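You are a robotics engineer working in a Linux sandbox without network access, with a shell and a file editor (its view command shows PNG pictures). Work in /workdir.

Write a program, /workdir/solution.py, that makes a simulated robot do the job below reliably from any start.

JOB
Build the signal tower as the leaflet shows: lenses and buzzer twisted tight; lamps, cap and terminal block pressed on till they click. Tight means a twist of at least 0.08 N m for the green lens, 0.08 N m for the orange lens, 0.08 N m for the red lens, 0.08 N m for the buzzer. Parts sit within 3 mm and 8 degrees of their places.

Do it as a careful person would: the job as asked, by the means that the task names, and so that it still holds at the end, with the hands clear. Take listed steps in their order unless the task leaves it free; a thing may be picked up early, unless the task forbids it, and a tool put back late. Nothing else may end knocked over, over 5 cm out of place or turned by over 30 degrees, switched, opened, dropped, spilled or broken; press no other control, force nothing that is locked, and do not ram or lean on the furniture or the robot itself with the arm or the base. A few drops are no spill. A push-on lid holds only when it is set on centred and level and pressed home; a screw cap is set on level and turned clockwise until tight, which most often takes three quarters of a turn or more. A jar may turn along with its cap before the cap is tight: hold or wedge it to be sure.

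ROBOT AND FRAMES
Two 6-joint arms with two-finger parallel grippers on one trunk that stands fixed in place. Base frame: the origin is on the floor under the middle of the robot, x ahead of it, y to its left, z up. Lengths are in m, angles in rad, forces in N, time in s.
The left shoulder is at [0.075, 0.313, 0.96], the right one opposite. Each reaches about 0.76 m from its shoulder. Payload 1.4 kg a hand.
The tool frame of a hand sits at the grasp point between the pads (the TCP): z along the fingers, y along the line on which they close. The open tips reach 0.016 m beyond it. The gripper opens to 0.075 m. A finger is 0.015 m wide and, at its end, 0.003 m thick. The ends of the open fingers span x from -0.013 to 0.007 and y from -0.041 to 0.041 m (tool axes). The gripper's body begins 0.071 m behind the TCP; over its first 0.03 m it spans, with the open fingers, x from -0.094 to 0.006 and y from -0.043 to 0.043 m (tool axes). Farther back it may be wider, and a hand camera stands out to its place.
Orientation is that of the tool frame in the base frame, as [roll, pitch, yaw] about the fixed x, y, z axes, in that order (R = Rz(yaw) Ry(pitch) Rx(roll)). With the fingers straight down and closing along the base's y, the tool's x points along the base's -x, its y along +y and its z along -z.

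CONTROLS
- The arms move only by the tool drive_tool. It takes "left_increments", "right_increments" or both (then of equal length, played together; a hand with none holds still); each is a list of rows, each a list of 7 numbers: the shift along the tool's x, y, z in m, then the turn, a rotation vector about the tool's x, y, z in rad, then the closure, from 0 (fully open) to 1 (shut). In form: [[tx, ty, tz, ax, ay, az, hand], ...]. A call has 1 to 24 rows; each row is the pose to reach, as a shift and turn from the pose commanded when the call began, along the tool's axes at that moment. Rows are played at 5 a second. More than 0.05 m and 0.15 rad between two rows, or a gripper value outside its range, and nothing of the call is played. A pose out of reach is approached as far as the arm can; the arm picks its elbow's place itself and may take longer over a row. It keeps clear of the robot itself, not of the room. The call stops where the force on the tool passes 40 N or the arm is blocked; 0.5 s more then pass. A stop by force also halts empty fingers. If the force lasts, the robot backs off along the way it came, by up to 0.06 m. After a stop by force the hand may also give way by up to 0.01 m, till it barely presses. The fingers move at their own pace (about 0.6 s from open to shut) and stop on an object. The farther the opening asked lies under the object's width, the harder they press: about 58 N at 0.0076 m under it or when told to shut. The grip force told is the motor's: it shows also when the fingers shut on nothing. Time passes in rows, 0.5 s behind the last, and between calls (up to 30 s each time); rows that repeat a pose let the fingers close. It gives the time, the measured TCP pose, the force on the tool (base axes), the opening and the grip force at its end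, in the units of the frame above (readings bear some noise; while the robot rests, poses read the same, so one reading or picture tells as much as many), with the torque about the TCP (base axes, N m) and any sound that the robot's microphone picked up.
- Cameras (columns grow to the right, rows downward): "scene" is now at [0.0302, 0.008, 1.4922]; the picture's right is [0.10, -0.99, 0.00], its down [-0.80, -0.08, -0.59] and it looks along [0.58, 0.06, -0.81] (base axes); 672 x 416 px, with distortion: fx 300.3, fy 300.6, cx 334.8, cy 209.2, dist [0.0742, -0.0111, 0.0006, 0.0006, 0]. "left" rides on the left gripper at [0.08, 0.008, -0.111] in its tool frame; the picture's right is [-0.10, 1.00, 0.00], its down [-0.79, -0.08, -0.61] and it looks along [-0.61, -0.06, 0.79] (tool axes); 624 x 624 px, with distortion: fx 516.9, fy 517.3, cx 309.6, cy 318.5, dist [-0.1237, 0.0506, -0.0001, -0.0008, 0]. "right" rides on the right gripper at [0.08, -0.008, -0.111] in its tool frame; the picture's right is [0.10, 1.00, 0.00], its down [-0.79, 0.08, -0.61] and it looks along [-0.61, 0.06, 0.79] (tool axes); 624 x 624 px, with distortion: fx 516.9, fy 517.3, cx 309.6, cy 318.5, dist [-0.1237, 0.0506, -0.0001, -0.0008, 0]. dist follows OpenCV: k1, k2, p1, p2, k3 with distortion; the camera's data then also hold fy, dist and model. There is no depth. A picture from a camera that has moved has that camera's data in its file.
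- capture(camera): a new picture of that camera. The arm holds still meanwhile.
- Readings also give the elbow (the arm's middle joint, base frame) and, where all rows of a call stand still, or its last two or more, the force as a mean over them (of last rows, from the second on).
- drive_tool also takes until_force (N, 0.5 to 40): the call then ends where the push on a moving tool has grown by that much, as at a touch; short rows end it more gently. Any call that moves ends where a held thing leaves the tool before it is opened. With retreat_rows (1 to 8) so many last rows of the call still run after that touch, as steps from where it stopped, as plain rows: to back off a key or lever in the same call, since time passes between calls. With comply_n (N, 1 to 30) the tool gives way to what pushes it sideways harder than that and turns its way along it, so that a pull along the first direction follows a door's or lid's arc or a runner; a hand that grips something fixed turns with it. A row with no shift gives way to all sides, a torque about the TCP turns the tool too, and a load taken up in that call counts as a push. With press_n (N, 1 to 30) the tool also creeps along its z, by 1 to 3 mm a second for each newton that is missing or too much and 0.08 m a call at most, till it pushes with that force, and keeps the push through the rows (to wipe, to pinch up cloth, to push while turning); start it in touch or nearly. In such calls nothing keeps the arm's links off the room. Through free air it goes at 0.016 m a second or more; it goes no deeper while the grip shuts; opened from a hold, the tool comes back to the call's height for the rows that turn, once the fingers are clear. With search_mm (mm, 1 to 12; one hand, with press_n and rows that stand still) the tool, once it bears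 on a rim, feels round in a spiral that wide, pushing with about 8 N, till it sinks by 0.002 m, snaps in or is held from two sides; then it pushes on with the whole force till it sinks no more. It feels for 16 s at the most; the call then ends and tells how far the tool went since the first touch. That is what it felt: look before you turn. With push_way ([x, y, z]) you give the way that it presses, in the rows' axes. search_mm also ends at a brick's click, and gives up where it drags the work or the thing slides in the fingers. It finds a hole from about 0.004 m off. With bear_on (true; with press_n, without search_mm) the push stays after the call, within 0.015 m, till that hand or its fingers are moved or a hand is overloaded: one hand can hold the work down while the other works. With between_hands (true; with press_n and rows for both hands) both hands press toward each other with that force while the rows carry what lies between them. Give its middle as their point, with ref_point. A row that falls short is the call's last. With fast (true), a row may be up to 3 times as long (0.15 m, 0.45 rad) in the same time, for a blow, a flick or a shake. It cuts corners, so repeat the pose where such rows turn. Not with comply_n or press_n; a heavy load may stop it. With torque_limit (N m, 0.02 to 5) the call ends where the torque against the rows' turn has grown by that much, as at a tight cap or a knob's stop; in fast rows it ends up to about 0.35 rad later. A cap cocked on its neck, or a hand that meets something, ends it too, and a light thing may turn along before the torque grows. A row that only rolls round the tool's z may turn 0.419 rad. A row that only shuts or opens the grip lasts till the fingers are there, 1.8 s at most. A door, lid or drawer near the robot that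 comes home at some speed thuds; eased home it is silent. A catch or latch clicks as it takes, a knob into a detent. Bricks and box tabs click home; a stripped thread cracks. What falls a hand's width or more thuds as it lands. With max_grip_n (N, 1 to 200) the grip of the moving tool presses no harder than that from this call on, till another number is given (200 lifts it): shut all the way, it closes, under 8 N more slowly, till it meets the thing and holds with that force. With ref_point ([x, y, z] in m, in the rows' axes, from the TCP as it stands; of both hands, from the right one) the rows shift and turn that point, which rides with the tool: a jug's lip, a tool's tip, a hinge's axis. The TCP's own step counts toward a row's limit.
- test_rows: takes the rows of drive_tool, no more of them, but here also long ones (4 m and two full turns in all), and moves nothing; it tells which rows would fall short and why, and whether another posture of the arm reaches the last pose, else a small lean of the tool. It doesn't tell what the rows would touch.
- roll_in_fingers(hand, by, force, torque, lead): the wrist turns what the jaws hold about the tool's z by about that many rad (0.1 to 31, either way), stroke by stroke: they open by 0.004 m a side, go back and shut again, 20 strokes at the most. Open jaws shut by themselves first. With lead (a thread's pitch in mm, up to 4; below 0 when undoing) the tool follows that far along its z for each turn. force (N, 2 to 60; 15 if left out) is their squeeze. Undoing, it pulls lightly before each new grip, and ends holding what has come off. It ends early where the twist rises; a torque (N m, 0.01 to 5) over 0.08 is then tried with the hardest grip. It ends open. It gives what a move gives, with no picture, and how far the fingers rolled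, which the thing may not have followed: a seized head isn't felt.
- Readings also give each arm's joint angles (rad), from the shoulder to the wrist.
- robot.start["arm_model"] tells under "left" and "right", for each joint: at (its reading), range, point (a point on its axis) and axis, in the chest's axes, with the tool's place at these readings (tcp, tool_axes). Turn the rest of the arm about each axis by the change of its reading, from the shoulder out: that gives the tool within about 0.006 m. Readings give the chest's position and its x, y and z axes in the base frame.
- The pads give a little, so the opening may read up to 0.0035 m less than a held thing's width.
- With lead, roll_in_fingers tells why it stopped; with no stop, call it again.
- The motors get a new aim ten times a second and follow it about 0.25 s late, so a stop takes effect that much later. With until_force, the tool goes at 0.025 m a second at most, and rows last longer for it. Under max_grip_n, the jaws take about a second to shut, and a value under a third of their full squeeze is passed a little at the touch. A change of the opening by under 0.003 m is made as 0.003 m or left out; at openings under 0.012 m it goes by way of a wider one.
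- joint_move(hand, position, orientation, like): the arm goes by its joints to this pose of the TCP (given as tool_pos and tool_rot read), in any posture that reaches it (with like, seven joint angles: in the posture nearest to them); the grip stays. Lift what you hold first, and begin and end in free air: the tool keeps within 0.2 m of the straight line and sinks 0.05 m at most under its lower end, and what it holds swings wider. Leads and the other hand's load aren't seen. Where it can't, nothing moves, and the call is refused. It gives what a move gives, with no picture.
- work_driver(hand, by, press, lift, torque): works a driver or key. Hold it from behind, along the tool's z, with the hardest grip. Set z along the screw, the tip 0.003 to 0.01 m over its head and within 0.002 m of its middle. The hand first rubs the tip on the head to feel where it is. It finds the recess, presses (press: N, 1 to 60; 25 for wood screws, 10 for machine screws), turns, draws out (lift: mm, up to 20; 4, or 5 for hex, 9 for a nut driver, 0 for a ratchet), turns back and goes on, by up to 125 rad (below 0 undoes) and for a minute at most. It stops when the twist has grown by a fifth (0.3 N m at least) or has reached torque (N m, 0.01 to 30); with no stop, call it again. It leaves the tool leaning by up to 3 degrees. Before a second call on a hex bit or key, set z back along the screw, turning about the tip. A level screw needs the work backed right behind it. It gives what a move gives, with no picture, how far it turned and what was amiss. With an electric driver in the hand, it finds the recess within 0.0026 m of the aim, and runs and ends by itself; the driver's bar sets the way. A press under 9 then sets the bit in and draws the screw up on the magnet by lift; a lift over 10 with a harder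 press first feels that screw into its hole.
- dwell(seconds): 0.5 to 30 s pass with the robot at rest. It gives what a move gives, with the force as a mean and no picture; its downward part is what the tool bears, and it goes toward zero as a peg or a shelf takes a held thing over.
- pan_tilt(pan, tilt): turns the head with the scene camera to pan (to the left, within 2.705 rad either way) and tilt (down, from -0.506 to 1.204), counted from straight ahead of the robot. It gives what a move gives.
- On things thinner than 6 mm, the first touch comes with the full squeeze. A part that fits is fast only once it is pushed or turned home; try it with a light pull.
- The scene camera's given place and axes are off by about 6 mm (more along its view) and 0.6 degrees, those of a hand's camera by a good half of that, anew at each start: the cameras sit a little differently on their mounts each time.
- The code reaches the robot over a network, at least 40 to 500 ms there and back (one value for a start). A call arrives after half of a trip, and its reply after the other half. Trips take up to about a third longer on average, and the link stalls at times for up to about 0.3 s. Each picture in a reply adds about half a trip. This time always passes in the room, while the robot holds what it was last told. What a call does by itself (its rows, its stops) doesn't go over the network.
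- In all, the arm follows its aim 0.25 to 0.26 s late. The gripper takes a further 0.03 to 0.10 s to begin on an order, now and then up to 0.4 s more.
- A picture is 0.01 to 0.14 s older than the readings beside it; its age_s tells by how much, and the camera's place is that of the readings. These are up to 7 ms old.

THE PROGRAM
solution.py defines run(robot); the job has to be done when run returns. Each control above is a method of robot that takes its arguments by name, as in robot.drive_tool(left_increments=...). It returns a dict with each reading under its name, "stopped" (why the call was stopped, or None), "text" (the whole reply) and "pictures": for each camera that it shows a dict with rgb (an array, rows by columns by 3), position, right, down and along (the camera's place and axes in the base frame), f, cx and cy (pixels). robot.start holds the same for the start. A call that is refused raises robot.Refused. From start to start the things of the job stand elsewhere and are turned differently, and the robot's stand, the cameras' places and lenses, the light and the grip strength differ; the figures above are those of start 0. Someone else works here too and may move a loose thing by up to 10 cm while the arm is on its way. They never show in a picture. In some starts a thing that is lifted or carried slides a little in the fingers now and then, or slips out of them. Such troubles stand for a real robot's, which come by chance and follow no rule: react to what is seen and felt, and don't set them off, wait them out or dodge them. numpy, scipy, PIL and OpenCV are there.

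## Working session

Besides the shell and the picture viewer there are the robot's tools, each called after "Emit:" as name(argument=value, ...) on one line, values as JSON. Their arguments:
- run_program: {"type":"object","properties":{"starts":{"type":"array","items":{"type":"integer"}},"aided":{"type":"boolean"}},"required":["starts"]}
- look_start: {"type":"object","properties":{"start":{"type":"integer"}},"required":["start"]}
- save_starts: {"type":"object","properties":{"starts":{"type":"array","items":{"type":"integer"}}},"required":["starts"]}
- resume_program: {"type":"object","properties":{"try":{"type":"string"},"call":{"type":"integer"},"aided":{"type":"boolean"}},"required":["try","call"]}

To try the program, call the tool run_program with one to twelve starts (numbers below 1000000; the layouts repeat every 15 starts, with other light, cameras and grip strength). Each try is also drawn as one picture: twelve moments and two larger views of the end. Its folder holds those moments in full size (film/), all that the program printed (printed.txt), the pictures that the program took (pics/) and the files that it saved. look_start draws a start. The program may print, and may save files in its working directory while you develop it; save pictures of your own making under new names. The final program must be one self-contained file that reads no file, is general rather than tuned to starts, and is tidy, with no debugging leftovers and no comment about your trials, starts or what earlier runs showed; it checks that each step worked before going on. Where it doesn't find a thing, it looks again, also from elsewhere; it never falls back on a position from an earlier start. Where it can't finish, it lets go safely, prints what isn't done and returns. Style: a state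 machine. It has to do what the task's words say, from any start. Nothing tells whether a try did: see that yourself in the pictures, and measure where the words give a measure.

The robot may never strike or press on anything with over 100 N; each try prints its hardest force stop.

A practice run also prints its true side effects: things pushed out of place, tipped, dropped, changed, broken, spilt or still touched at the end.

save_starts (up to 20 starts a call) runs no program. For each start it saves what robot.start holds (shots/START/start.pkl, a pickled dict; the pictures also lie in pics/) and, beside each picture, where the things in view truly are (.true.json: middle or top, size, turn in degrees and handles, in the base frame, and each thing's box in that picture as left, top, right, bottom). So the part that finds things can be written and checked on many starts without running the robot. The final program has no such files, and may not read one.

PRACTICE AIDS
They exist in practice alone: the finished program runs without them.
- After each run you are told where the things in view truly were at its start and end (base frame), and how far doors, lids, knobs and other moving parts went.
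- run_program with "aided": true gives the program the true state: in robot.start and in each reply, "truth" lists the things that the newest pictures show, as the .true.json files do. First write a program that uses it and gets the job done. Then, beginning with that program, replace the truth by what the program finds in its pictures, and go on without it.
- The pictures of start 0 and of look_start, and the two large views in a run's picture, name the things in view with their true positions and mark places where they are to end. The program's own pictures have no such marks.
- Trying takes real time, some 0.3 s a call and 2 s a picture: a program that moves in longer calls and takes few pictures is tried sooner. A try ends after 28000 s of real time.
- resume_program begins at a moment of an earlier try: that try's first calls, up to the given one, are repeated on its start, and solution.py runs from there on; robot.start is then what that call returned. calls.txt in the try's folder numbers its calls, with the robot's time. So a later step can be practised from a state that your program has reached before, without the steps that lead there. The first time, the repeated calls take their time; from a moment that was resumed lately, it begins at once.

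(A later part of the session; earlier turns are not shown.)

View /workdir/tmp/a.png

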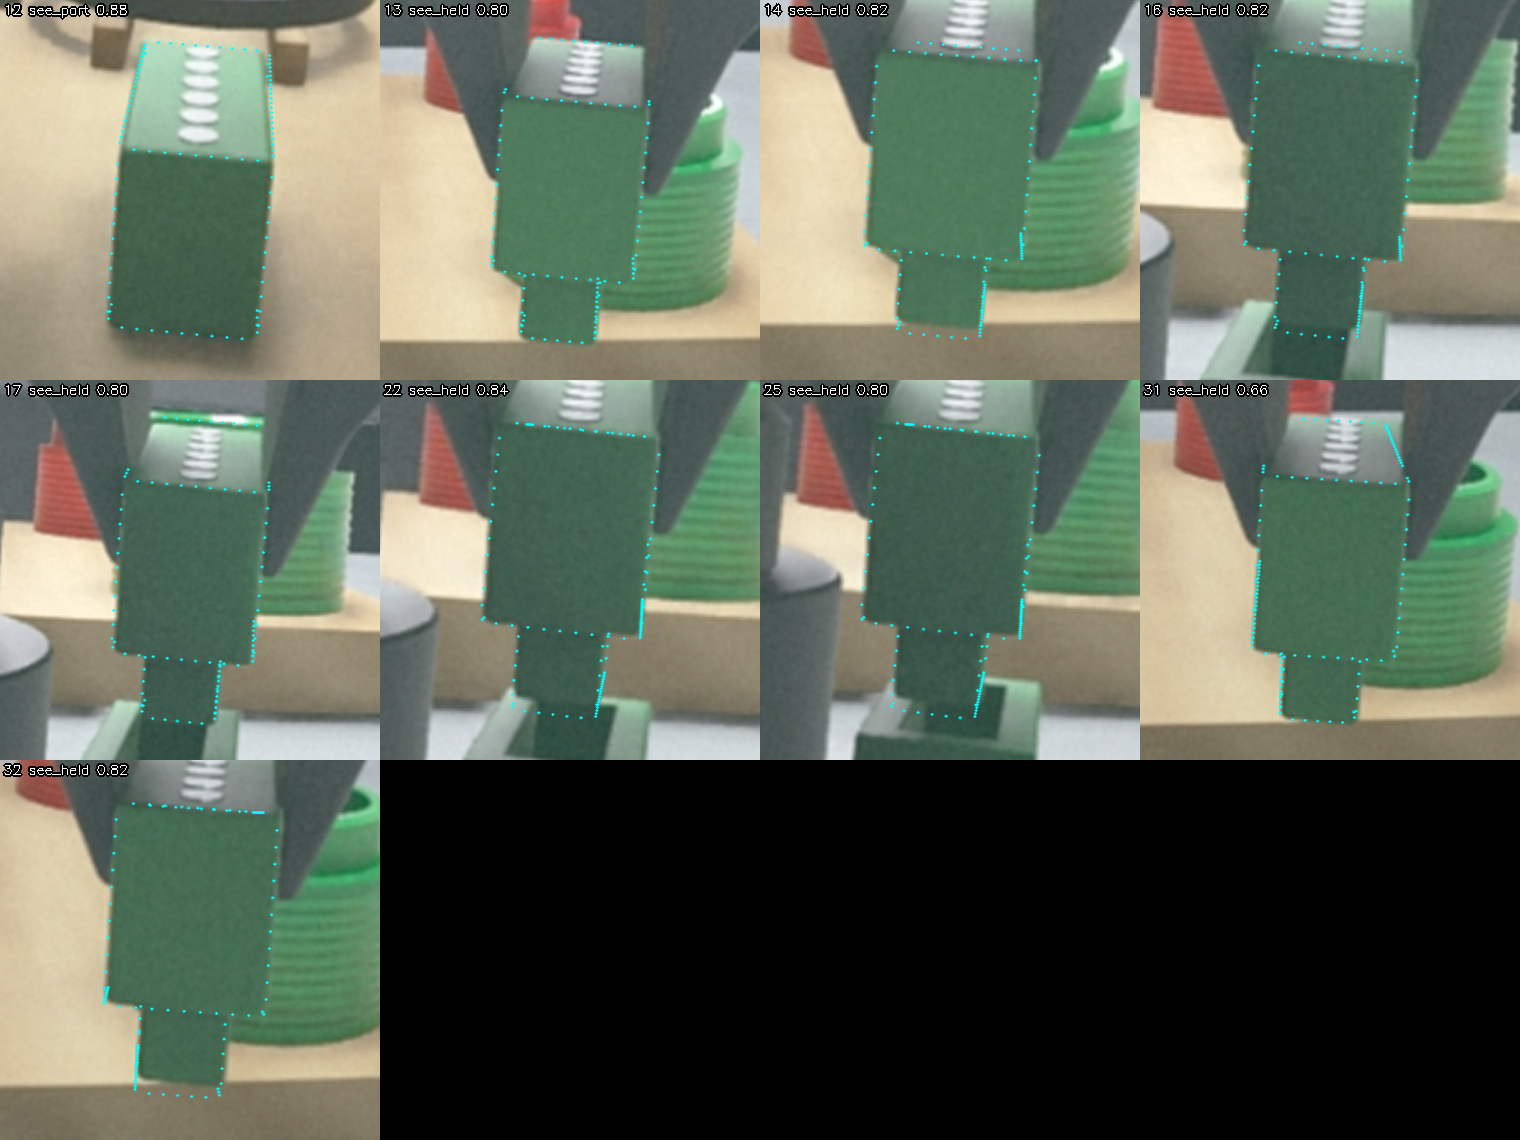

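```bash
cd /workdir && cat src/c_see.py; sed -n 75,142p src/b_shape.py
```

```text
# ---------------------------------------------------------------- fitting shapes to pictures

def ramp(values, none, full):
    return np.clip((values - none) / (full - none), 0, 1)


def tints(colours):
    """How well white-balanced colours agree with each tint, from 0 to 1."""
    r, g, b = np.moveaxis(colours + 0.02, -1, 0)
    light = (r + g + b) / 3
    plain = ramp(np.abs(r - b) / light + np.abs(g - b) / light, 0.55, 0.25)
    yellowness = (g - b) / np.maximum(r - b, 0.02)
    return {"green": ramp((g - np.maximum(r, b)) / g, 0.04, 0.22),
            "red": ramp((r - g) / r, 0.2, 0.4) * ramp(yellowness, 0.32, 0.2),
            "orange": ramp((r - b) / r, 0.45, 0.62) * ramp(yellowness, 0.2, 0.32) * ramp(r - g, 0.1, 0.2),
            "wood": ramp((r - b) / r, 0.2, 0.3) * ramp(yellowness, 0.3, 0.45) * ramp(light, 0.5, 0.7),
            "dark": plain * ramp(light, 0.6, 0.35),
            "black": ramp(light, 0.42, 0.3) * ramp(np.ptp(colours, axis=-1), 0.12, 0.07),
            "plain": plain * ramp(light, 0.4, 0.6),
            "grey": plain * ramp(light, 0.15, 0.3) * ramp(light, 0.9, 0.65),
            "pale": plain * ramp(light, 0.7, 1.15)}


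class View:
    """A picture with its lens and the place of its camera."""
    BINS = 12

    def __init__(self, picture, place=None):
        if place is None:
            axes = np.column_stack([picture[name] for name in ("right", "down", "along")])
            place = pose(picture["position"], Rotation.from_matrix(axes).as_matrix())
        self.place = place
        self.focal = np.array([picture["f"], picture.get("fy", picture["f"])])
        self.centre = np.array([picture["cx"], picture["cy"]])
        self.distortion = np.array(picture.get("dist", np.zeros(5)), float)
        self.rgb = np.asarray(picture["rgb"])
        self.image = cv2.GaussianBlur(self.rgb.astype(np.float32), (0, 0), 0.8)
        self.covers = []      # (shape, pose) of things that may hide what is looked for
        self.mask = None      # where the colour is that of the thing looked for
        self._edge_maps = {}

    def only(self, tint):
        """The same view, for finding a thing of this colour."""
        if tint is None:
            return self
        pixels = self.image[::6, ::6].reshape(-1, 3)
        strength = np.ptp(pixels, axis=1) / (pixels.max(1) + 1)
        white = np.percentile(pixels[strength <= np.percentile(strength, 30)], 75, axis=0)
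        black = 0.85 * np.percentile(pixels, 1, axis=0)
        shares = tints(np.maximum(self.image - black, 0) / (white - black))
        likeness = np.maximum(np.minimum(2 * shares[tint], 1), 0.5 * shares["black"])      # shadow hides colour
        view = copy.copy(self)
        view.mask = cv2.dilate(likeness.astype(np.float32), np.ones((5, 5), np.uint8))
        view._edge_maps = {}
        return view

    @property
    def eye(self):
        return self.place[:3, 3]

    def project(self, points):
        local = (np.asarray(points) - self.eye) @ self.place[:3, :3]
        x, y = np.moveaxis(np.clip(local[..., :2] / np.maximum(local[..., 2:], 1e-3), -2, 2), -1, 0)
        k1, k2, p1, p2, k3 = self.distortion
        r2 = x * x + y * y
        gain = 1 + r2 * (k1 + r2 * (k2 + r2 * k3))
        return np.stack([x * gain + 2 * p1 * x * y + p2 * (r2 + 2 * x * x),
                         y * gain + 2 * p2 * x * y + p1 * (r2 + 2 * y * y)], -1) * self.focal + self.centre

    def inside(self, pixels, border=4):
        size = np.array(self.rgb.shape[1::-1])
        return ((pixels >= border) & (pixels <= size - 1 - border)).all(-1)

    def covered(self, points):
        hidden = np.zeros(len(points), bool)
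        for shape, place in self.covers:
            back = inverse(place)
            hidden |= shape.hides(carry(back, points), carry(back, self.eye), 0.7 * MM)
        return hidden

    def sample(self, pixels, image=None):
        pixels = np.atleast_2d(pixels).astype(np.float32)
        grid = pixels if pixels.ndim == 3 else pixels[None]
        values = cv2.remap(self.image if image is None else image, grid[..., 0], grid[..., 1],
                           cv2.INTER_LINEAR, borderMode=cv2.BORDER_REPLICATE)
        return values if pixels.ndim == 3 else values[0]

    def outline(self, shape, place, spacing):
        """The shape's visible edge points (own frame), their pixels, normals and weights."""
        points, along, weights = shape.edges(carry(inverse(place), self.eye), spacing)
        world = carry(place, points)
        pixels = self.project(world)
        tangent = unit(self.project(carry(place, points + 1e-4 * along)) - pixels)
        seen = self.inside(pixels) & ~self.covered(world)
        return points[seen], pixels[seen], (tangent[:, ::-1] * [1, -1])[seen], weights[seen]

    def fill(self, shape, place):
        """How much of the shape's silhouette has the colour that counts."""
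        if self.mask is None:
            return 1.0
        across, up, _ = sight_axes(self, place[:3, 3])
        points = place[:3, 3] + np.mgrid[-60:60:2, -60:60:2].reshape(2, -1).T * MM @ np.array([across, up])
        back = inverse(place)
        points = points[shape.hides(carry(back, 2 * points - self.eye), carry(back, self.eye))]
        pixels = self.project(points[~self.covered(points)])
        return float(self.sample(pixels, self.mask).mean()) if len(pixels) else 0.0

    def edge_maps(self, cell):
        """Edge strength for each direction, on a grid of cells this many pixels wide."""
        if cell not in self._edge_maps:
            image = self.image
            for _ in range(int(np.log2(cell)) - 1):
                image = cv2.pyrDown(image)
            gx = cv2.Sobel(image, cv2.CV_32F, 1, 0, scale=1 / 8)
            gy = cv2.Sobel(image, cv2.CV_32F, 0, 1, scale=1 / 8)
            xx, xy, yy = (cv2.GaussianBlur(np.einsum("ijk,ijk->ij", a, b), (0, 0), 0.8)
                          for a, b in ((gx, gx), (gx, gy), (gy, gy)))
            mask = 1 if self.mask is None else cv2.resize(self.mask, xx.shape[::-1], interpolation=cv2.INTER_AREA)
            maps = []
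            for angle in np.arange(self.BINS) * np.pi / self.BINS:
                c, s = float(np.cos(angle)), float(np.sin(angle))
                across = c * c * xx + 2 * c * s * xy + s * s * yy
                strength = saturate(np.sqrt(np.maximum(across - 8 * (xx + yy - across), 0)))
                maps.append(cv2.pyrDown(strength * (0.3 + 0.7 * mask)))
            self._edge_maps[cell] = np.array(maps)
        return self._edge_maps[cell]

    def nearest_edges(self, pixels, normals, reach):
        """Along each normal: how far off the likeliest edge lies, and how strong it is."""
        steps = np.arange(-reach - 1, reach + 1.01, 0.5)
        line = pixels[:, None] + steps[:, None] * normals[:, None]
        side = (normals[:, ::-1] * [1, -1])[:, None]
        profile = sum(self.sample(line + k * side) for k in (-1.5, 0, 1.5)) / 3
        slope = np.linalg.norm(profile[:, 2:] - profile[:, :-2], axis=2)
        inner, steps = slope[:, 1:-1], steps[2:-2]
        peak = (inner >= slope[:, 2:]) & (inner > slope[:, :-2])
        merit = peak * saturate(inner) * np.exp(-0.5 * (steps / (0.8 * reach)) ** 2)
        best, row = merit.argmax(1), np.arange(len(pixels))
        a, b, c = (slope[row, best + k] for k in range(3))
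        offset = steps[best] + np.clip(0.25 * (a - c) / np.minimum(a - 2 * b + c, -1e-6), -0.5, 0.5)
        return offset, b * (merit.max(1) > 0)


def saturate(slope):
    return slope / (slope + 8.0)


@dataclass
class Fit:
    place: np.ndarray
    score: float       # mean edge strength under the outline
    support: float     # share of the outline that lies on an edge
    count: int

    @property
    def merit(self):
        return self.score * (0.5 + self.support)


def sight_axes(view, point):
    """Unit vectors across (level), up and along the line of sight to a point."""
    along = unit(point - view.eye)
    across = unit(np.cross(along, UP))
    return across, np.cross(across, along), along


def sweep(view, shape, place, cell, steps, counts):
    """Scores a grid of placings round this one; gives the best shift for each of the others.

    The grid's axes are: across the picture, along the line of sight, two tilts and the spin.
    """
    origin = place[:3, 3]
    across, up, along = sight_axes(view, origin)
    metres = np.linalg.norm(origin - view.eye) / view.focal[0]
    points, _, normals, weights = view.outline(shape, place, (6 + 1.5 * cell) * metres)
    if len(points) < 10:
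        return []
    bins = np.round(np.arctan2(normals[:, 1], normals[:, 0]) / np.pi * view.BINS).astype(int) % view.BINS
    grid = np.array(list(itertools.product(*(range(-n, n + 1) for n in counts[1:])))) * steps[1:]
    origins = origin + grid[:, :1] * along
    axes = turn(grid[:, 1:] @ np.array([across, np.cross(UP, across), place[:3, 2]])) @ place[:3, :3]
    pixels = view.project(points @ axes.transpose(0, 2, 1) + origins[:, None])
    radius = counts[0]
    width = 2 * radius + 1
    maps = np.pad(view.edge_maps(cell), ((0, 0), (width, width), (width, width)))
    windows = sliding_window_view(maps, (width, width), axis=(1, 2))
    cells = np.clip(np.round(pixels / cell).astype(int) + width - radius, 0, np.array(windows.shape[2:0:-1]) - 1)
    shares = (weights / weights.sum()).astype(np.float32)
    scores = np.array([shares @ windows[bins, c[:, 1], c[:, 0]].reshape(len(c), -1) for c in cells])
    offsets = cell * (np.array(np.divmod(scores.argmax(1), width))[::-1].T - radius)
    slopes = (view.project(origin + MM * np.array([across, up])) - view.project(origin)) / MM
    origins = origins + offsets @ np.linalg.inv(slopes) @ np.array([across, up])
    return [(score, pose(*placing)) for score, *placing in zip(scores.max(1), origins, axes)]


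def candidates(view, shape, guess, shift, tilt, spin, keep):
    """The best placings of the shape near the guess, by a search from coarse to fine."""
    distance = np.linalg.norm(guess[:3, 3] - view.eye)
    pixels = view.project(carry(guess, shape.edges(carry(inverse(guess), view.eye), 5 * MM)[0]))
    size = np.linalg.norm(pixels - pixels.mean(0), axis=1).max()
    per_pixel = np.array([distance / view.focal[0], 1.5 * distance / size, 2 / size, 2 / size, 1.5 / size])
    extents = np.array([shift, shift, tilt, tilt, spin])
    cell = 2
    while cell < size / 20 and shift > 6 * cell * per_pixel[0]:
        cell *= 2
    counts = np.ceil(extents / (cell * per_pixel) - 0.3).astype(int)
    beam = [guess]
    while cell >= 2:
        found = [item for place in beam for item in sweep(view, shape, place, cell, cell * per_pixel, counts)
                 if abs(item[1][2, 3] - guess[2, 3]) < 1.1 * shift + 0.005]
        apart = 1.6 * cell * np.repeat(per_pixel[1:3], 3) * [0.5, 0.5, 0.5, 1, 1, 1]
        beam = []
        for _, place in sorted(found, key=lambda item: -item[0])[:10 * keep * cell]:
            if len(beam) < keep * cell // 2 and all(
                    np.linalg.norm(difference(place, other) / apart) > 1 for other in beam):
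                beam.append(place)
        counts = np.minimum(counts, 1) * [3, 1, 1, 1, 1]
        cell //= 2
    return beam


def refine(view, shape, place, guess, spread, reaches=(4, 3, 2, 1.5, 1.5)):
    """Pulls the shape onto the picture's edges; spread is how far it may be from the guess."""
    spacing = 4 * np.linalg.norm(place[:3, 3] - view.eye) / view.focal[0]
    for reach in reaches:
        points, pixels, normals, weights = view.outline(shape, place, spacing)
        if len(points) < 20:
            return Fit(place, 0.0, 0.0, len(points))
        offsets, slopes = view.nearest_edges(pixels, normals, reach)
        world = carry(place, points)
        pull = np.stack([((view.project(world + 1e-5 * axis) - pixels) * normals).sum(1) / 1e-5
                         for axis in np.eye(3)], 1)
        rates = np.hstack([pull, np.cross(world - place[:3, 3], pull)])
        own = np.kron(np.eye(2), place[:3, :3].T)
        prior = own.T @ np.diag(1 / np.square(spread)) @ own
        step = np.zeros(6)
        for _ in range(4):
            trust = weights * saturate(slopes) / (1 + ((rates @ step - offsets) / (0.3 * reach)) ** 2)
            step = np.linalg.solve(rates.T @ (trust[:, None] * rates) + prior,
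                                   rates.T @ (trust * offsets) + prior @ difference(guess, place))
        place = nudged(place, step[:3], step[3:])
    close = np.exp(-0.5 * ((rates @ step - offsets) / 0.8) ** 2)
    fill = view.fill(shape, place)
    return Fit(place, fill ** 2 * float(np.average(saturate(slopes) * close, weights=weights)),
               ramp(fill, 0.5, 0.75) * float(np.average((slopes > 2.5) & (close > 0.5), weights=weights)), len(points))


def locate(view, shape, guess, shift, tilt, spin=0.0, keep=4):
    """The best fit of the shape within about this shift, tilt and spin of the guess."""
    spread = np.array([shift / 2] * 3 + [tilt / 2 + 1e-4] * 2 + [spin / 2 + 1e-4])
    sectors = max(1, int(np.ceil(spin / 0.27)))
    starts = [guess]
    for angle in spin * (2 * np.arange(sectors) + 1 - sectors) / sectors:
        for reach in (shift, shift / 3) if shift > 0.018 else (shift,):
            starts += candidates(view, shape, guess @ upright((0, 0, 0), angle), reach, tilt, spin / sectors, keep)
    fits = [refine(view, shape, start, guess, spread) for start in starts]
    most = max(fit.count for fit in fits)
    return max(fits, key=lambda fit: fit.merit * min(1.0, fit.count / (0.85 * most + 1)))

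    for (radius, top, _), (other, bottom, _) in zip(rows, rows[1:]):
        if radius == other and top - bottom > 2 * MM and away > radius:
            for angle in bearing + np.array([1, -1]) * np.arccos(radius / away):
                side = radius * np.array([np.cos(angle), np.sin(angle), 0])
                yield line_edge(side + UP * top, side + UP * bottom, 1, spacing * 0.6)


def turned(profile, tubes):
    """A round shape from millimetres."""
    return Shape([np.array(profile) * [MM, MM, 1]], tubes=[tuple(np.array(t) * MM) for t in tubes])


def cuboid(low, high, solid=True):
    """A box from millimetres; one that isn't solid is only the rim of an opening."""
    low, high = np.array(low) * MM, np.array(high) * MM
    corners = [np.array([x, y, 0]) for x, y in
               ((low[0], low[1]), (high[0], low[1]), (high[0], high[1]), (low[0], high[1]))]
    sides = list(zip(corners, corners[1:] + corners[:1]))
    lines = [(a + UP * high[2], b + UP * high[2], 1) for a, b in sides]
    if not solid:
        return Shape(lines=lines)
    lines += [(a + UP * low[2], b + UP * low[2], 0.7) for a, b in sides]
    lines += [(a + UP * low[2], a + UP * high[2], 1) for a in corners]
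    return Shape(lines=lines, blocks=[(np.vstack([np.eye(3), -np.eye(3)]), np.r_[high, -low])])


# Each part's origin is the middle of its top.
POST = turned([(4.2, -9, 0), (4.2, -1.2, 0.5), (5.4, 0, 0.3), (19.7, 0, 1), (22.2, 0, 0),
               (23.5, -1.3, 0), (23.5, -11, 0), (27.5, -11, 0), (28, -11.5, 0), (28, -35, 0),
               (32, -35, 0), (34, -37, 0), (34, -39, 0), (0, -39, 0)],
              [(4.2, 22.2, -11, -1.2), (5.4, 22.2, -1.5, 0), (4.2, 23.5, -11.5, -1.3),
               (0, 28, -36, -11.5), (0, 34, -39, -37)])
LENS = turned([(20, -20, 0), (20, 0, 0.7), (22.4, 0, 0), (23.6, -1.5, 0), (23.6, -10.8, 0.3),
               (28, -10.8, 0.2), (28, -43.1, 0), (24, -43.1, 0)],
              [(20, 22.4, -2, 0), (20, 23.6, -12, -1.5), (20, 28, -43.1, -10.8)])
LAMP = turned([(4.2, -9, 0), (4.2, -1.2, 0.4), (5.7, 0, 0.3), (7.1, 0, 0.6), (13, 0, 0.4),
               (13, -11.7, 0), (13.1, -11.7, 0), (13.1, -37, 0), (0, -37, 0)],
              [(5.7, 13, -12, 0), (4.2, 13, -10, -1.2), (0, 13.1, -37, -9)])
RING = turned([(26, -4.9, 0), (24.85, -4.9, 0), (24.85, 0, 0.1), (28, 0, 0.1), (28, -4.9, 0), (26, -4.9, 0)],
              [(24.85, 28, -4.9, 0)])
BUZZER = turned([(0, 0, 0), (22.2, 0, 0.2), (23.5, -1.3, 0.2), (23.5, -5.7, 0), (27.2, -5.7, 0),
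                 (28, -6.4, 0.2), (28, -32, 0), (0, -32, 0)],
                [(0, 22.2, -2, 0), (0, 23.5, -7, -1.3), (0, 28, -32, -6.4)])
CAP = turned([(0, 0, 0), (26, 0, 0.2), (28, -2.1, 0.2), (28, -14, 0), (0, -14, 0)],
             [(0, 26, -2.2, 0), (0, 28, -14, -2.1)])
BLOCK = cuboid((-17, -7.05, -17.7), (17, 7.05, 0))
TONGUE = cuboid((-14, -3.8, -25.6), (14, 3.8, -17.7))
HEADER = cuboid((-18.1, -8, -10), (18.1, 8, 0)) + cuboid((-14.5, -4.5, 0), (14.5, 4.5, 0), solid=False)
HEADER_AT = np.array([52.2, -35.0, -28.5]) * MM      # from the top of the post
PLATE = cuboid((-75, -60, -51), (75, 60, -39.6)) + HEADER.shifted(HEADER_AT)
RAILS = cuboid((-30, 10.5, -12), (30, 15.5, -5)) + cuboid((-30, -15.5, -12), (30, -10.5, -5))

FINGER_OUTLINE = MM * np.array([(6.8, 18.7, -39.0), (6.7, 7.4, -11.7), (6.5, 2.6, 16.2), (5.1, 0.2, 16.9),
                                (-7.5, -0.4, 13.1), (-41.0, 1.5, -24.9)])
FINGER_SOLID = MM * np.array([(6.8, 18.7, -39.0), (6.5, 2.6, 16.2), (5.1, 0.2, 16.9), (-7.5, 0.0, 13.1),
                              (-7.5, 2.6, 13.1), (-65.0, 2.9, -52.0), (-65.0, 24.0, -52.0),
                              (6.8, 2.9, -52.0), (6.8, 24.0, -52.0)])


def fingers(opening):
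    """Both fingers in the tool's frame, outlined as the hand's camera sees them."""
    shape = Shape()
    for side in (1, -1):
        outline, solid = ((rows + [0, opening / 2, 0]) * [1, side, 1] for rows in (FINGER_OUTLINE, FINGER_SOLID))
        faces = ConvexHull(solid).equations
        shape += Shape(lines=[(a, b, 1) for a, b in zip(outline, outline[1:])],
                       blocks=[(faces[:, :3], -faces[:, 3])])
    return shape
```

```bash
cd /workdir && sed -n 1,75p src/b_shape.py; cat dv.py; ls runs | wc -l; du -sh runs; nproc
```

```text
# ---------------------------------------------------------------- shapes of the parts

@dataclass
class Shape:
    """Edges that a camera can see, and the solids that hide them, in a thing's own frame.

    A profile is a list of (radius, height, weight) rows, from the top outward and down. Its
    corners count in full where they form an outline, and by their weight elsewhere.
    """
    profiles: list = field(default_factory=list)
    lines: list = field(default_factory=list)     # (from, to, weight)
    tubes: list = field(default_factory=list)     # (inner radius, outer radius, bottom, top)
    blocks: list = field(default_factory=list)    # convex solids, as (normals, offsets)

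    def __add__(self, other):
        return Shape(self.profiles + other.profiles, self.lines + other.lines,
                     self.tubes + other.tubes, self.blocks + other.blocks)

    def shifted(self, shift):
        """The shape moved in its own frame; round shapes move only along their axis."""
        return Shape([rows + [0, shift[2], 0] for rows in self.profiles],
                     [(a + shift, b + shift, weight) for a, b, weight in self.lines],
                     [(a, b, low + shift[2], high + shift[2]) for a, b, low, high in self.tubes],
                     [(normals, offsets + normals @ shift) for normals, offsets in self.blocks])

    def edges(self, eye, spacing):
        """Points, directions and weights along the edges that show from the eye."""
        found = [edge for rows in self.profiles for edge in profile_edges(rows, eye, spacing)]
        found += [line_edge(a, b, weight, spacing) for a, b, weight in self.lines]
        points, along, weights = (np.concatenate(column) for column in zip(*found))
        seen = (weights > 0) & ~self.hides(points, eye)
        return points[seen], along[seen], weights[seen]

    def hides(self, points, eye, margin=-0.3 * MM):
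        """Which of the points lie behind the solids, grown by the margin."""
        ray = eye - points + 1e-9
        hidden = np.zeros(len(points), bool)
        level = (ray[:, :2] ** 2).sum(1)
        nearest = -(points[:, :2] * ray[:, :2]).sum(1) / level
        miss = (points[:, :2] ** 2).sum(1) / level - nearest ** 2
        for inner, outer, low, high in self.tubes:
            ends = (np.array([[low - margin], [high + margin]]) - points[:, 2]) / ray[:, 2]
            half = np.sqrt(np.maximum((outer + margin) ** 2 / level - miss, 0))
            enter = np.maximum(np.maximum(ends.min(0), nearest - half), 0)
            leave = np.minimum(np.minimum(ends.max(0), nearest + half), 1)
            bore = np.sqrt(np.maximum((inner - margin) ** 2 * (inner > 0) / level - miss, 0))
            hidden |= (enter < leave) & ((enter < nearest - bore) | (leave > nearest + bore))
        for normals, offsets in self.blocks:
            rate = ray @ normals.T
            cross = (offsets + margin - points @ normals.T) / rate
            enter = np.where(rate < 0, cross, 0).max(1)
            hidden |= np.maximum(enter, 0) < np.where(rate > 0, cross, 1).min(1)
        return hidden


def line_edge(a, b, weight, spacing):
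    count = max(2, int(np.linalg.norm(b - a) / spacing))
    share = np.linspace(0, 1, count + 2)[1:-1, None]
    return a + share * (b - a), np.tile(unit(b - a), (count, 1)), np.full(count, float(weight))


def profile_edges(rows, eye, spacing):
    away, bearing = np.hypot(*eye[:2]), np.arctan2(eye[1], eye[0])
    steps = np.diff(rows[:, :2], axis=0)
    normals = np.c_[-steps[:, 1], steps[:, 0]]
    for (radius, height, weight), before, after in zip(rows[1:], normals, normals[1:]):
        angle = np.linspace(0, 2 * np.pi, max(12, int(2 * np.pi * radius / spacing)), endpoint=False)
        toward = np.c_[away * np.cos(angle) - radius, np.full(len(angle), eye[2] - height)]
        facing = (toward @ before > 0).astype(int) + (toward @ after > 0)
        convex = before[0] * after[1] - before[1] * after[0] < 0
        out = np.c_[np.cos(angle + bearing), np.sin(angle + bearing), np.zeros(len(angle))]
        yield (radius * out + UP * height, np.cross(UP, out),
               np.choose(facing, [0.0, float(convex), weight]))
    for (radius, top, _), (other, bottom, _) in zip(rows, rows[1:]):
"""dev helpers around the sources"""
import os
os.environ["OPENBLAS_NUM_THREADS"]="1"
import glob,pickle,json,sys,time
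for _f in sorted(glob.glob('/workdir/src/*.py')): exec(compile(open(_f).read(),_f,'exec'))
np.set_printoptions(precision=2,suppress=True,linewidth=170)
from vis import load
def overlay(items,out='tmp/a.png',size=380,cols=5,gamma=0.7):
    """items: (view,[(shape,place)],label)"""
    ims=[]
    for v,things,label in items:
        px=[v.outline(s,p,1.5*MM)[1] for s,p in things]; allp=np.vstack(px+[v.project(things[0][1][:3,3])[None]])
        im=(255*(v.rgb[:,:,::-1]/255.)**gamma).astype('u1'); c=(allp.min(0)+allp.max(0))/2; h=np.ptp(allp,axis=0).max()/2+15; k=size/2/h
        if v.rgb.shape[0]==v.rgb.shape[1]: k=-k
        M=np.array([[k,0,size/2-k*c[0]],[0,k,size/2-k*c[1]]]); im=cv2.warpAffine(im,M,(size,size),flags=cv2.INTER_CUBIC)
        for p,col in zip(px,[(255,255,0),(255,0,255),(0,255,255)]*3):
            for q in p@M[:,:2].T+M[:,2]: cv2.circle(im,(int(q[0]*16),int(q[1]*16)),13,col,-1,cv2.LINE_AA,4)
        cv2.putText(im,label,(3,14),0,0.45,(0,0,0),3); cv2.putText(im,label,(3,14),0,0.45,(255,255,255),1); ims.append(im)
    while len(ims)%cols and len(ims)>cols: ims.append(ims[0]*0)
    cv2.imwrite(out,np.vstack([np.hstack(ims[i:i+cols]) for i in range(0,len(ims),cols)]))
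def show(d): return '%s mm %s deg'%(np.round(d[:3]*1e3,1),np.round(np.degrees(d[3:]),1))
164
6.5G	runs
2
```

```bash
cd /workdir && cat > t54.py <<'E'
import glob,re
for f in sorted(glob.glob('runs/0[23]*/dev.txt')):
    L=open(f).read().split('\n'); step=None; w=None; out=[]; state=None; prev=None
    for l in L:
        if l.startswith('##'):
            p=l.split(); state=p[1]; step=int(p[2])
        if step!=0: continue
        m=re.match(r'\s+hold w ([\d.]+)',l)
        if m: w=float(m.group(1))
        m=re.match(r'\s+fit (\d+) see_held \[(.*)\|(.*)\] sup ([\d.]+) sc ([\d.]+) n (\d+)',l)
        if m:
            d=[float(x) for x in m.group(2).split()]; a=[float(x) for x in m.group(3).split()]
            cur=(int(m.group(1)),sum(x*x for x in d)**.5,sum(x*x for x in a)**.5,float(m.group(4)),float(m.group(5)),int(m.group(6)))
            if prev and prev[0]==cur[0]-1:
                mer=lambda c:c[4]*(.5+c[3])
                if (cur[3]>prev[3] and mer(cur)>1.15*mer(prev)) or prev[3]<0.6: print(f.split('/')[1],state,'w',w,'near %d %.1fmm %.1fdeg sup %.2f sc %.2f n%d'%prev,'| wide %d %.1fmm %.1fdeg sup %.2f sc %.2f n%d'%cur)
                prev=None
            else: prev=cur
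E
python3 t54.py
```

```text
034_start110 line_up w 13.2 near 30 4.9mm 3.7deg sup 0.60 sc 0.39 n185 | wide 31 12.0mm 17.8deg sup 0.81 sc 0.50 n177
034_start110 bring w 13.2 near 32 4.7mm 1.9deg sup 0.39 sc 0.14 n142 | wide 33 16.1mm 2.2deg sup 0.63 sc 0.28 n118
034_start110 line_up w 13.2 near 35 0.1mm 0.2deg sup 0.51 sc 0.27 n115 | wide 36 6.4mm 19.7deg sup 0.83 sc 0.47 n118
034_start110 line_up w 13.2 near 44 1.8mm 0.6deg sup 0.53 sc 0.32 n151 | wide 45 15.6mm 21.9deg sup 0.70 sc 0.50 n149
034_start110 line_up w 13.2 near 47 3.5mm 1.4deg sup 0.57 sc 0.36 n169 | wide 48 27.1mm 9.3deg sup 0.83 sc 0.63 n135
034_start110 bring w 13.2 near 49 2.8mm 1.4deg sup 0.29 sc 0.13 n172 | wide 50 7.4mm 18.2deg sup 0.39 sc 0.23 n155
034_start110 bring w 13.2 near 51 1.6mm 1.3deg sup 0.15 sc 0.09 n149 | wide 52 29.2mm 13.1deg sup 0.87 sc 0.50 n147
034_start110 bring w 13.2 near 53 4.4mm 2.4deg sup 0.31 sc 0.15 n172 | wide 54 13.9mm 18.1deg sup 0.42 sc 0.20 n171
034_start110 bring w 13.2 near 55 2.7mm 1.5deg sup 0.28 sc 0.13 n162 | wide 56 6.0mm 20.8deg sup 0.43 sc 0.20 n146
034_start110 bring w 13.2 near 57 0.8mm 2.1deg sup 0.27 sc 0.18 n150 | wide 58 13.5mm 18.6deg sup 0.43 sc 0.19 n155
034_start110 bring w 13.2 near 59 1.7mm 0.9deg sup 0.14 sc 0.09 n157 | wide 60 29.1mm 13.2deg sup 0.82 sc 0.49 n147
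035_start124 bring w 13.2 near 13 2.3mm 0.8deg sup 0.80 sc 0.40 n127 | wide 14 3.9mm 11.3deg sup 0.82 sc 0.50 n135
035_start124 bring w 13.0 near 31 1.5mm 2.5deg sup 0.66 sc 0.36 n171 | wide 32 6.0mm 13.6deg sup 0.82 sc 0.58 n136
035_start124 bring w 13.2 near 37 0.9mm 3.1deg sup 0.62 sc 0.32 n147 | wide 38 9.5mm 13.5deg sup 0.71 sc 0.51 n148
035_start124 bring w 13.0 near 44 2.2mm 3.1deg sup 0.44 sc 0.25 n155 | wide 45 2.7mm 16.0deg sup 0.72 sc 0.49 n157
```

```bash
cd /workdir && cat > t55.py <<'E'
import glob,re,collections
tot=collections.Counter(); 
for f in sorted(glob.glob('runs/0*/dev.txt')):
    L=open(f).read().split('\n'); step=None; w=None; state=None; name=None; first=True
    for l in L:
        if l.startswith('##'):
            p=l.split(); state=p[1]; step=int(p[2]); name=' '.join(p[3:p.index('call')]); first=True
        m=re.match(r'\s+fit (\d+) see_held \[(.*)\|(.*)\] sup ([\d.]+) sc ([\d.]+) n (\d+)',l)
        if m:
            d=[float(x) for x in m.group(2).split()]; a=[float(x) for x in m.group(3).split()]
            cur=(int(m.group(1)),sum(x*x for x in d)**.5,sum(x*x for x in a)**.5,float(m.group(4)),float(m.group(5)),int(m.group(6)))
            if first and state=='bring': tot[name.split()[-1]]+=1
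            if step==0 and first and (cur[1]>3.5 or cur[2]>5 or cur[3]<0.62): print(f.split('/')[1],state,'%d %.1fmm %.1fdeg sup %.2f sc %.2f n%d'%cur)
            first=False
print(tot)
E
python3 t55.py; for s in 121 123 131; do echo == $s; grep -n -B7 -A6 "XX" runs/035_start$s/dev.txt | grep -v "stops so far: [0-9]*'\]" | cut -c1-160; done
```

```text
014_start0 bring 13 1.4mm 3.6deg sup 0.39 sc 0.36 n139
014_start0 bring 15 8.3mm 11.4deg sup 0.39 sc 0.34 n180
019_start41 back_off 25 1.2mm 1.0deg sup 0.55 sc 0.40 n142
034_start110 bring 32 4.7mm 1.9deg sup 0.39 sc 0.14 n142
034_start110 line_up 35 0.1mm 0.2deg sup 0.51 sc 0.27 n115
034_start110 bring 49 2.8mm 1.4deg sup 0.29 sc 0.13 n172
034_start110 bring 51 1.6mm 1.3deg sup 0.15 sc 0.09 n149
034_start110 bring 53 4.4mm 2.4deg sup 0.31 sc 0.15 n172
034_start110 bring 55 2.7mm 1.5deg sup 0.28 sc 0.13 n162
034_start110 bring 57 0.8mm 2.1deg sup 0.27 sc 0.18 n150
034_start110 bring 59 1.7mm 0.9deg sup 0.14 sc 0.09 n157
035_start124 bring 44 2.2mm 3.1deg sup 0.44 sc 0.25 n155
Counter({'ring': 388, 'lamp': 305, 'lens': 281, 'block': 145, 'buzzer': 90, 'cap': 90})
== 121
148-  fit 55 check [1.1 -0.2 0.6|-0.3 0.4 0.0] sup 0.95 sc 0.67 n 462 0.3s
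149-## choose 4 joint ring call 175 foot [527.2 90.0]
150-  plan right 0.75 0.272 0.696 part [363.8 -215.3 772.0] 0
151-## approach 4 joint ring call 175 foot [527.2 90.0]
152-  fit 56 see_part [4.5 2.9 1.9|-0.2 0.0 0.0] sup 0.87 sc 0.65 n 317 0.4s
153-  fit 57 approach [-0.5 -0.1 -0.1|0.0 -0.2 -63.1] sup 0.87 sc 0.69 n 163 0.9s
154-  fit 58 see_part [-7.4 0.4 4.2|-0.5 0.5 -0.0] sup 0.91 sc 0.67 n 365 0.4s
155:  XX approach 4 joint ring Setback("it isn't where it was")
156-## recover 4 joint ring call 186 foot [527.2 90.0]
157-## survey 4 joint ring call 188 foot [527.2 90.0]
158-  scene pic 38
159-## choose 4 joint ring call 190 foot [529.6 91.5]
160-  plan right 0.75 0.279 0.695 part [365.2 -212.7 772.0] 0
161-## approach 4 joint ring call 190 foot [529.6 91.5]
162-  fit 59 see_part [2.6 0.3 0.9|-0.1 -0.1 -0.0] sup 0.85 sc 0.65 n 305 0.5s
163-  fit 60 approach [-0.4 0.0 -0.1|-0.3 -0.1 -63.0] sup 0.85 sc 0.65 n 168 0.9s
164-  fit 61 see_part [-7.2 0.3 4.6|-0.5 0.5 -0.0] sup 0.91 sc 0.67 n 382 0.3s
165:  XX approach 4 joint ring Setback("it isn't where it was")
166-## recover 4 joint ring call 199 foot [529.6 91.5]
167-## survey 4 joint ring call 201 foot [529.6 91.5]
168-  scene pic 41
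169-## choose 4 joint ring call 203 foot [532.1 93.2]
170-  plan right 0.75 0.272 0.695 part [365.0 -215.0 772.0] 0
171-## approach 4 joint ring call 203 foot [532.1 93.2]
== 123
218-## check 5 orange lamp call 256 foot [552.9 9.5]
219-  fit 86 check [0.9 0.1 -0.0|0.7 0.7 -0.0] sup 0.83 sc 0.57 n 238 0.5s
220-## choose 6 orange lens call 257 foot [552.9 9.5]
221-  plan left 0.6 -0.0529 -0.533 part [536.2 274.8 803.0] 0
222-## approach 6 orange lens call 257 foot [552.9 9.5]
223-  fit 87 see_part [11.6 24.9 6.2|1.2 1.2 0.0] sup 0.00 sc 0.02 n 358 0.9s
224-  fit 88 see_part [-13.5 25.5 -51.5|-2.6 27.9 0.0] sup 0.00 sc 0.06 n 245 1.0s
225:  XX approach 6 orange lens Setback("it isn't where it was")
226-## recover 6 orange lens call 262 foot [552.9 9.5]
227-## survey 6 orange lens call 264 foot [552.9 9.5]
228-  scene pic 53
229-## choose 6 orange lens call 266 foot [546.2 7.7]
230-  plan left 0.6 0.0956 -0.541 part [527.7 344.8 803.0] 0
231-## approach 6 orange lens call 266 foot [546.2 7.7]
== 131
385-## take 11 buzzer call 470 foot [571.3 79.3]
386-  fit 144 see_part [0.1 -0.1 -0.0|-0.2 -0.1 -0.0] sup 0.85 sc 0.54 n 419 0.5s
387-  settle 3 [-0.9 -0.1 -0.6|0.1 -0.1 -0.1] trim [1.3 -0.6 -0.9]
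388-   hold w 55 tip-part (heading frame) [-2.7 0.1 -26.8] pitch 0.85 take-yaw 20.8
389-    take [-35.8 -204.5 -118.8|-0.5 1.1 -15.8] F [0.3, -0.7, -1.2] Tz 0.04 w 0.0548 26.3
390-## bring 11 buzzer call 478 foot [571.3 79.3]
391-  !! 479 drive_tool ['stopped in row 13 (right hand): the held thing left the tool; the commanded pose is now th'] tool [524.6 -129.2 798.0] w 0.0301
392:  XX bring 11 buzzer Setback('the right arm stopped: stopped in row 13 (right hand): the held thing left the tool; the commanded pose is now the measur
393-## recover 11 buzzer call 479 foot [571.3 79.3]
394-## survey 11 buzzer call 482 foot [571.3 79.3]
395-  scene pic 81
396-## choose 11 buzzer call 484 foot [566.2 83.2]
397-  plan left 0.7 -0.716 -0.405 part [525.2 -104.2 792.0] 0
398-## approach 11 buzzer call 484 foot [566.2 83.2]
```

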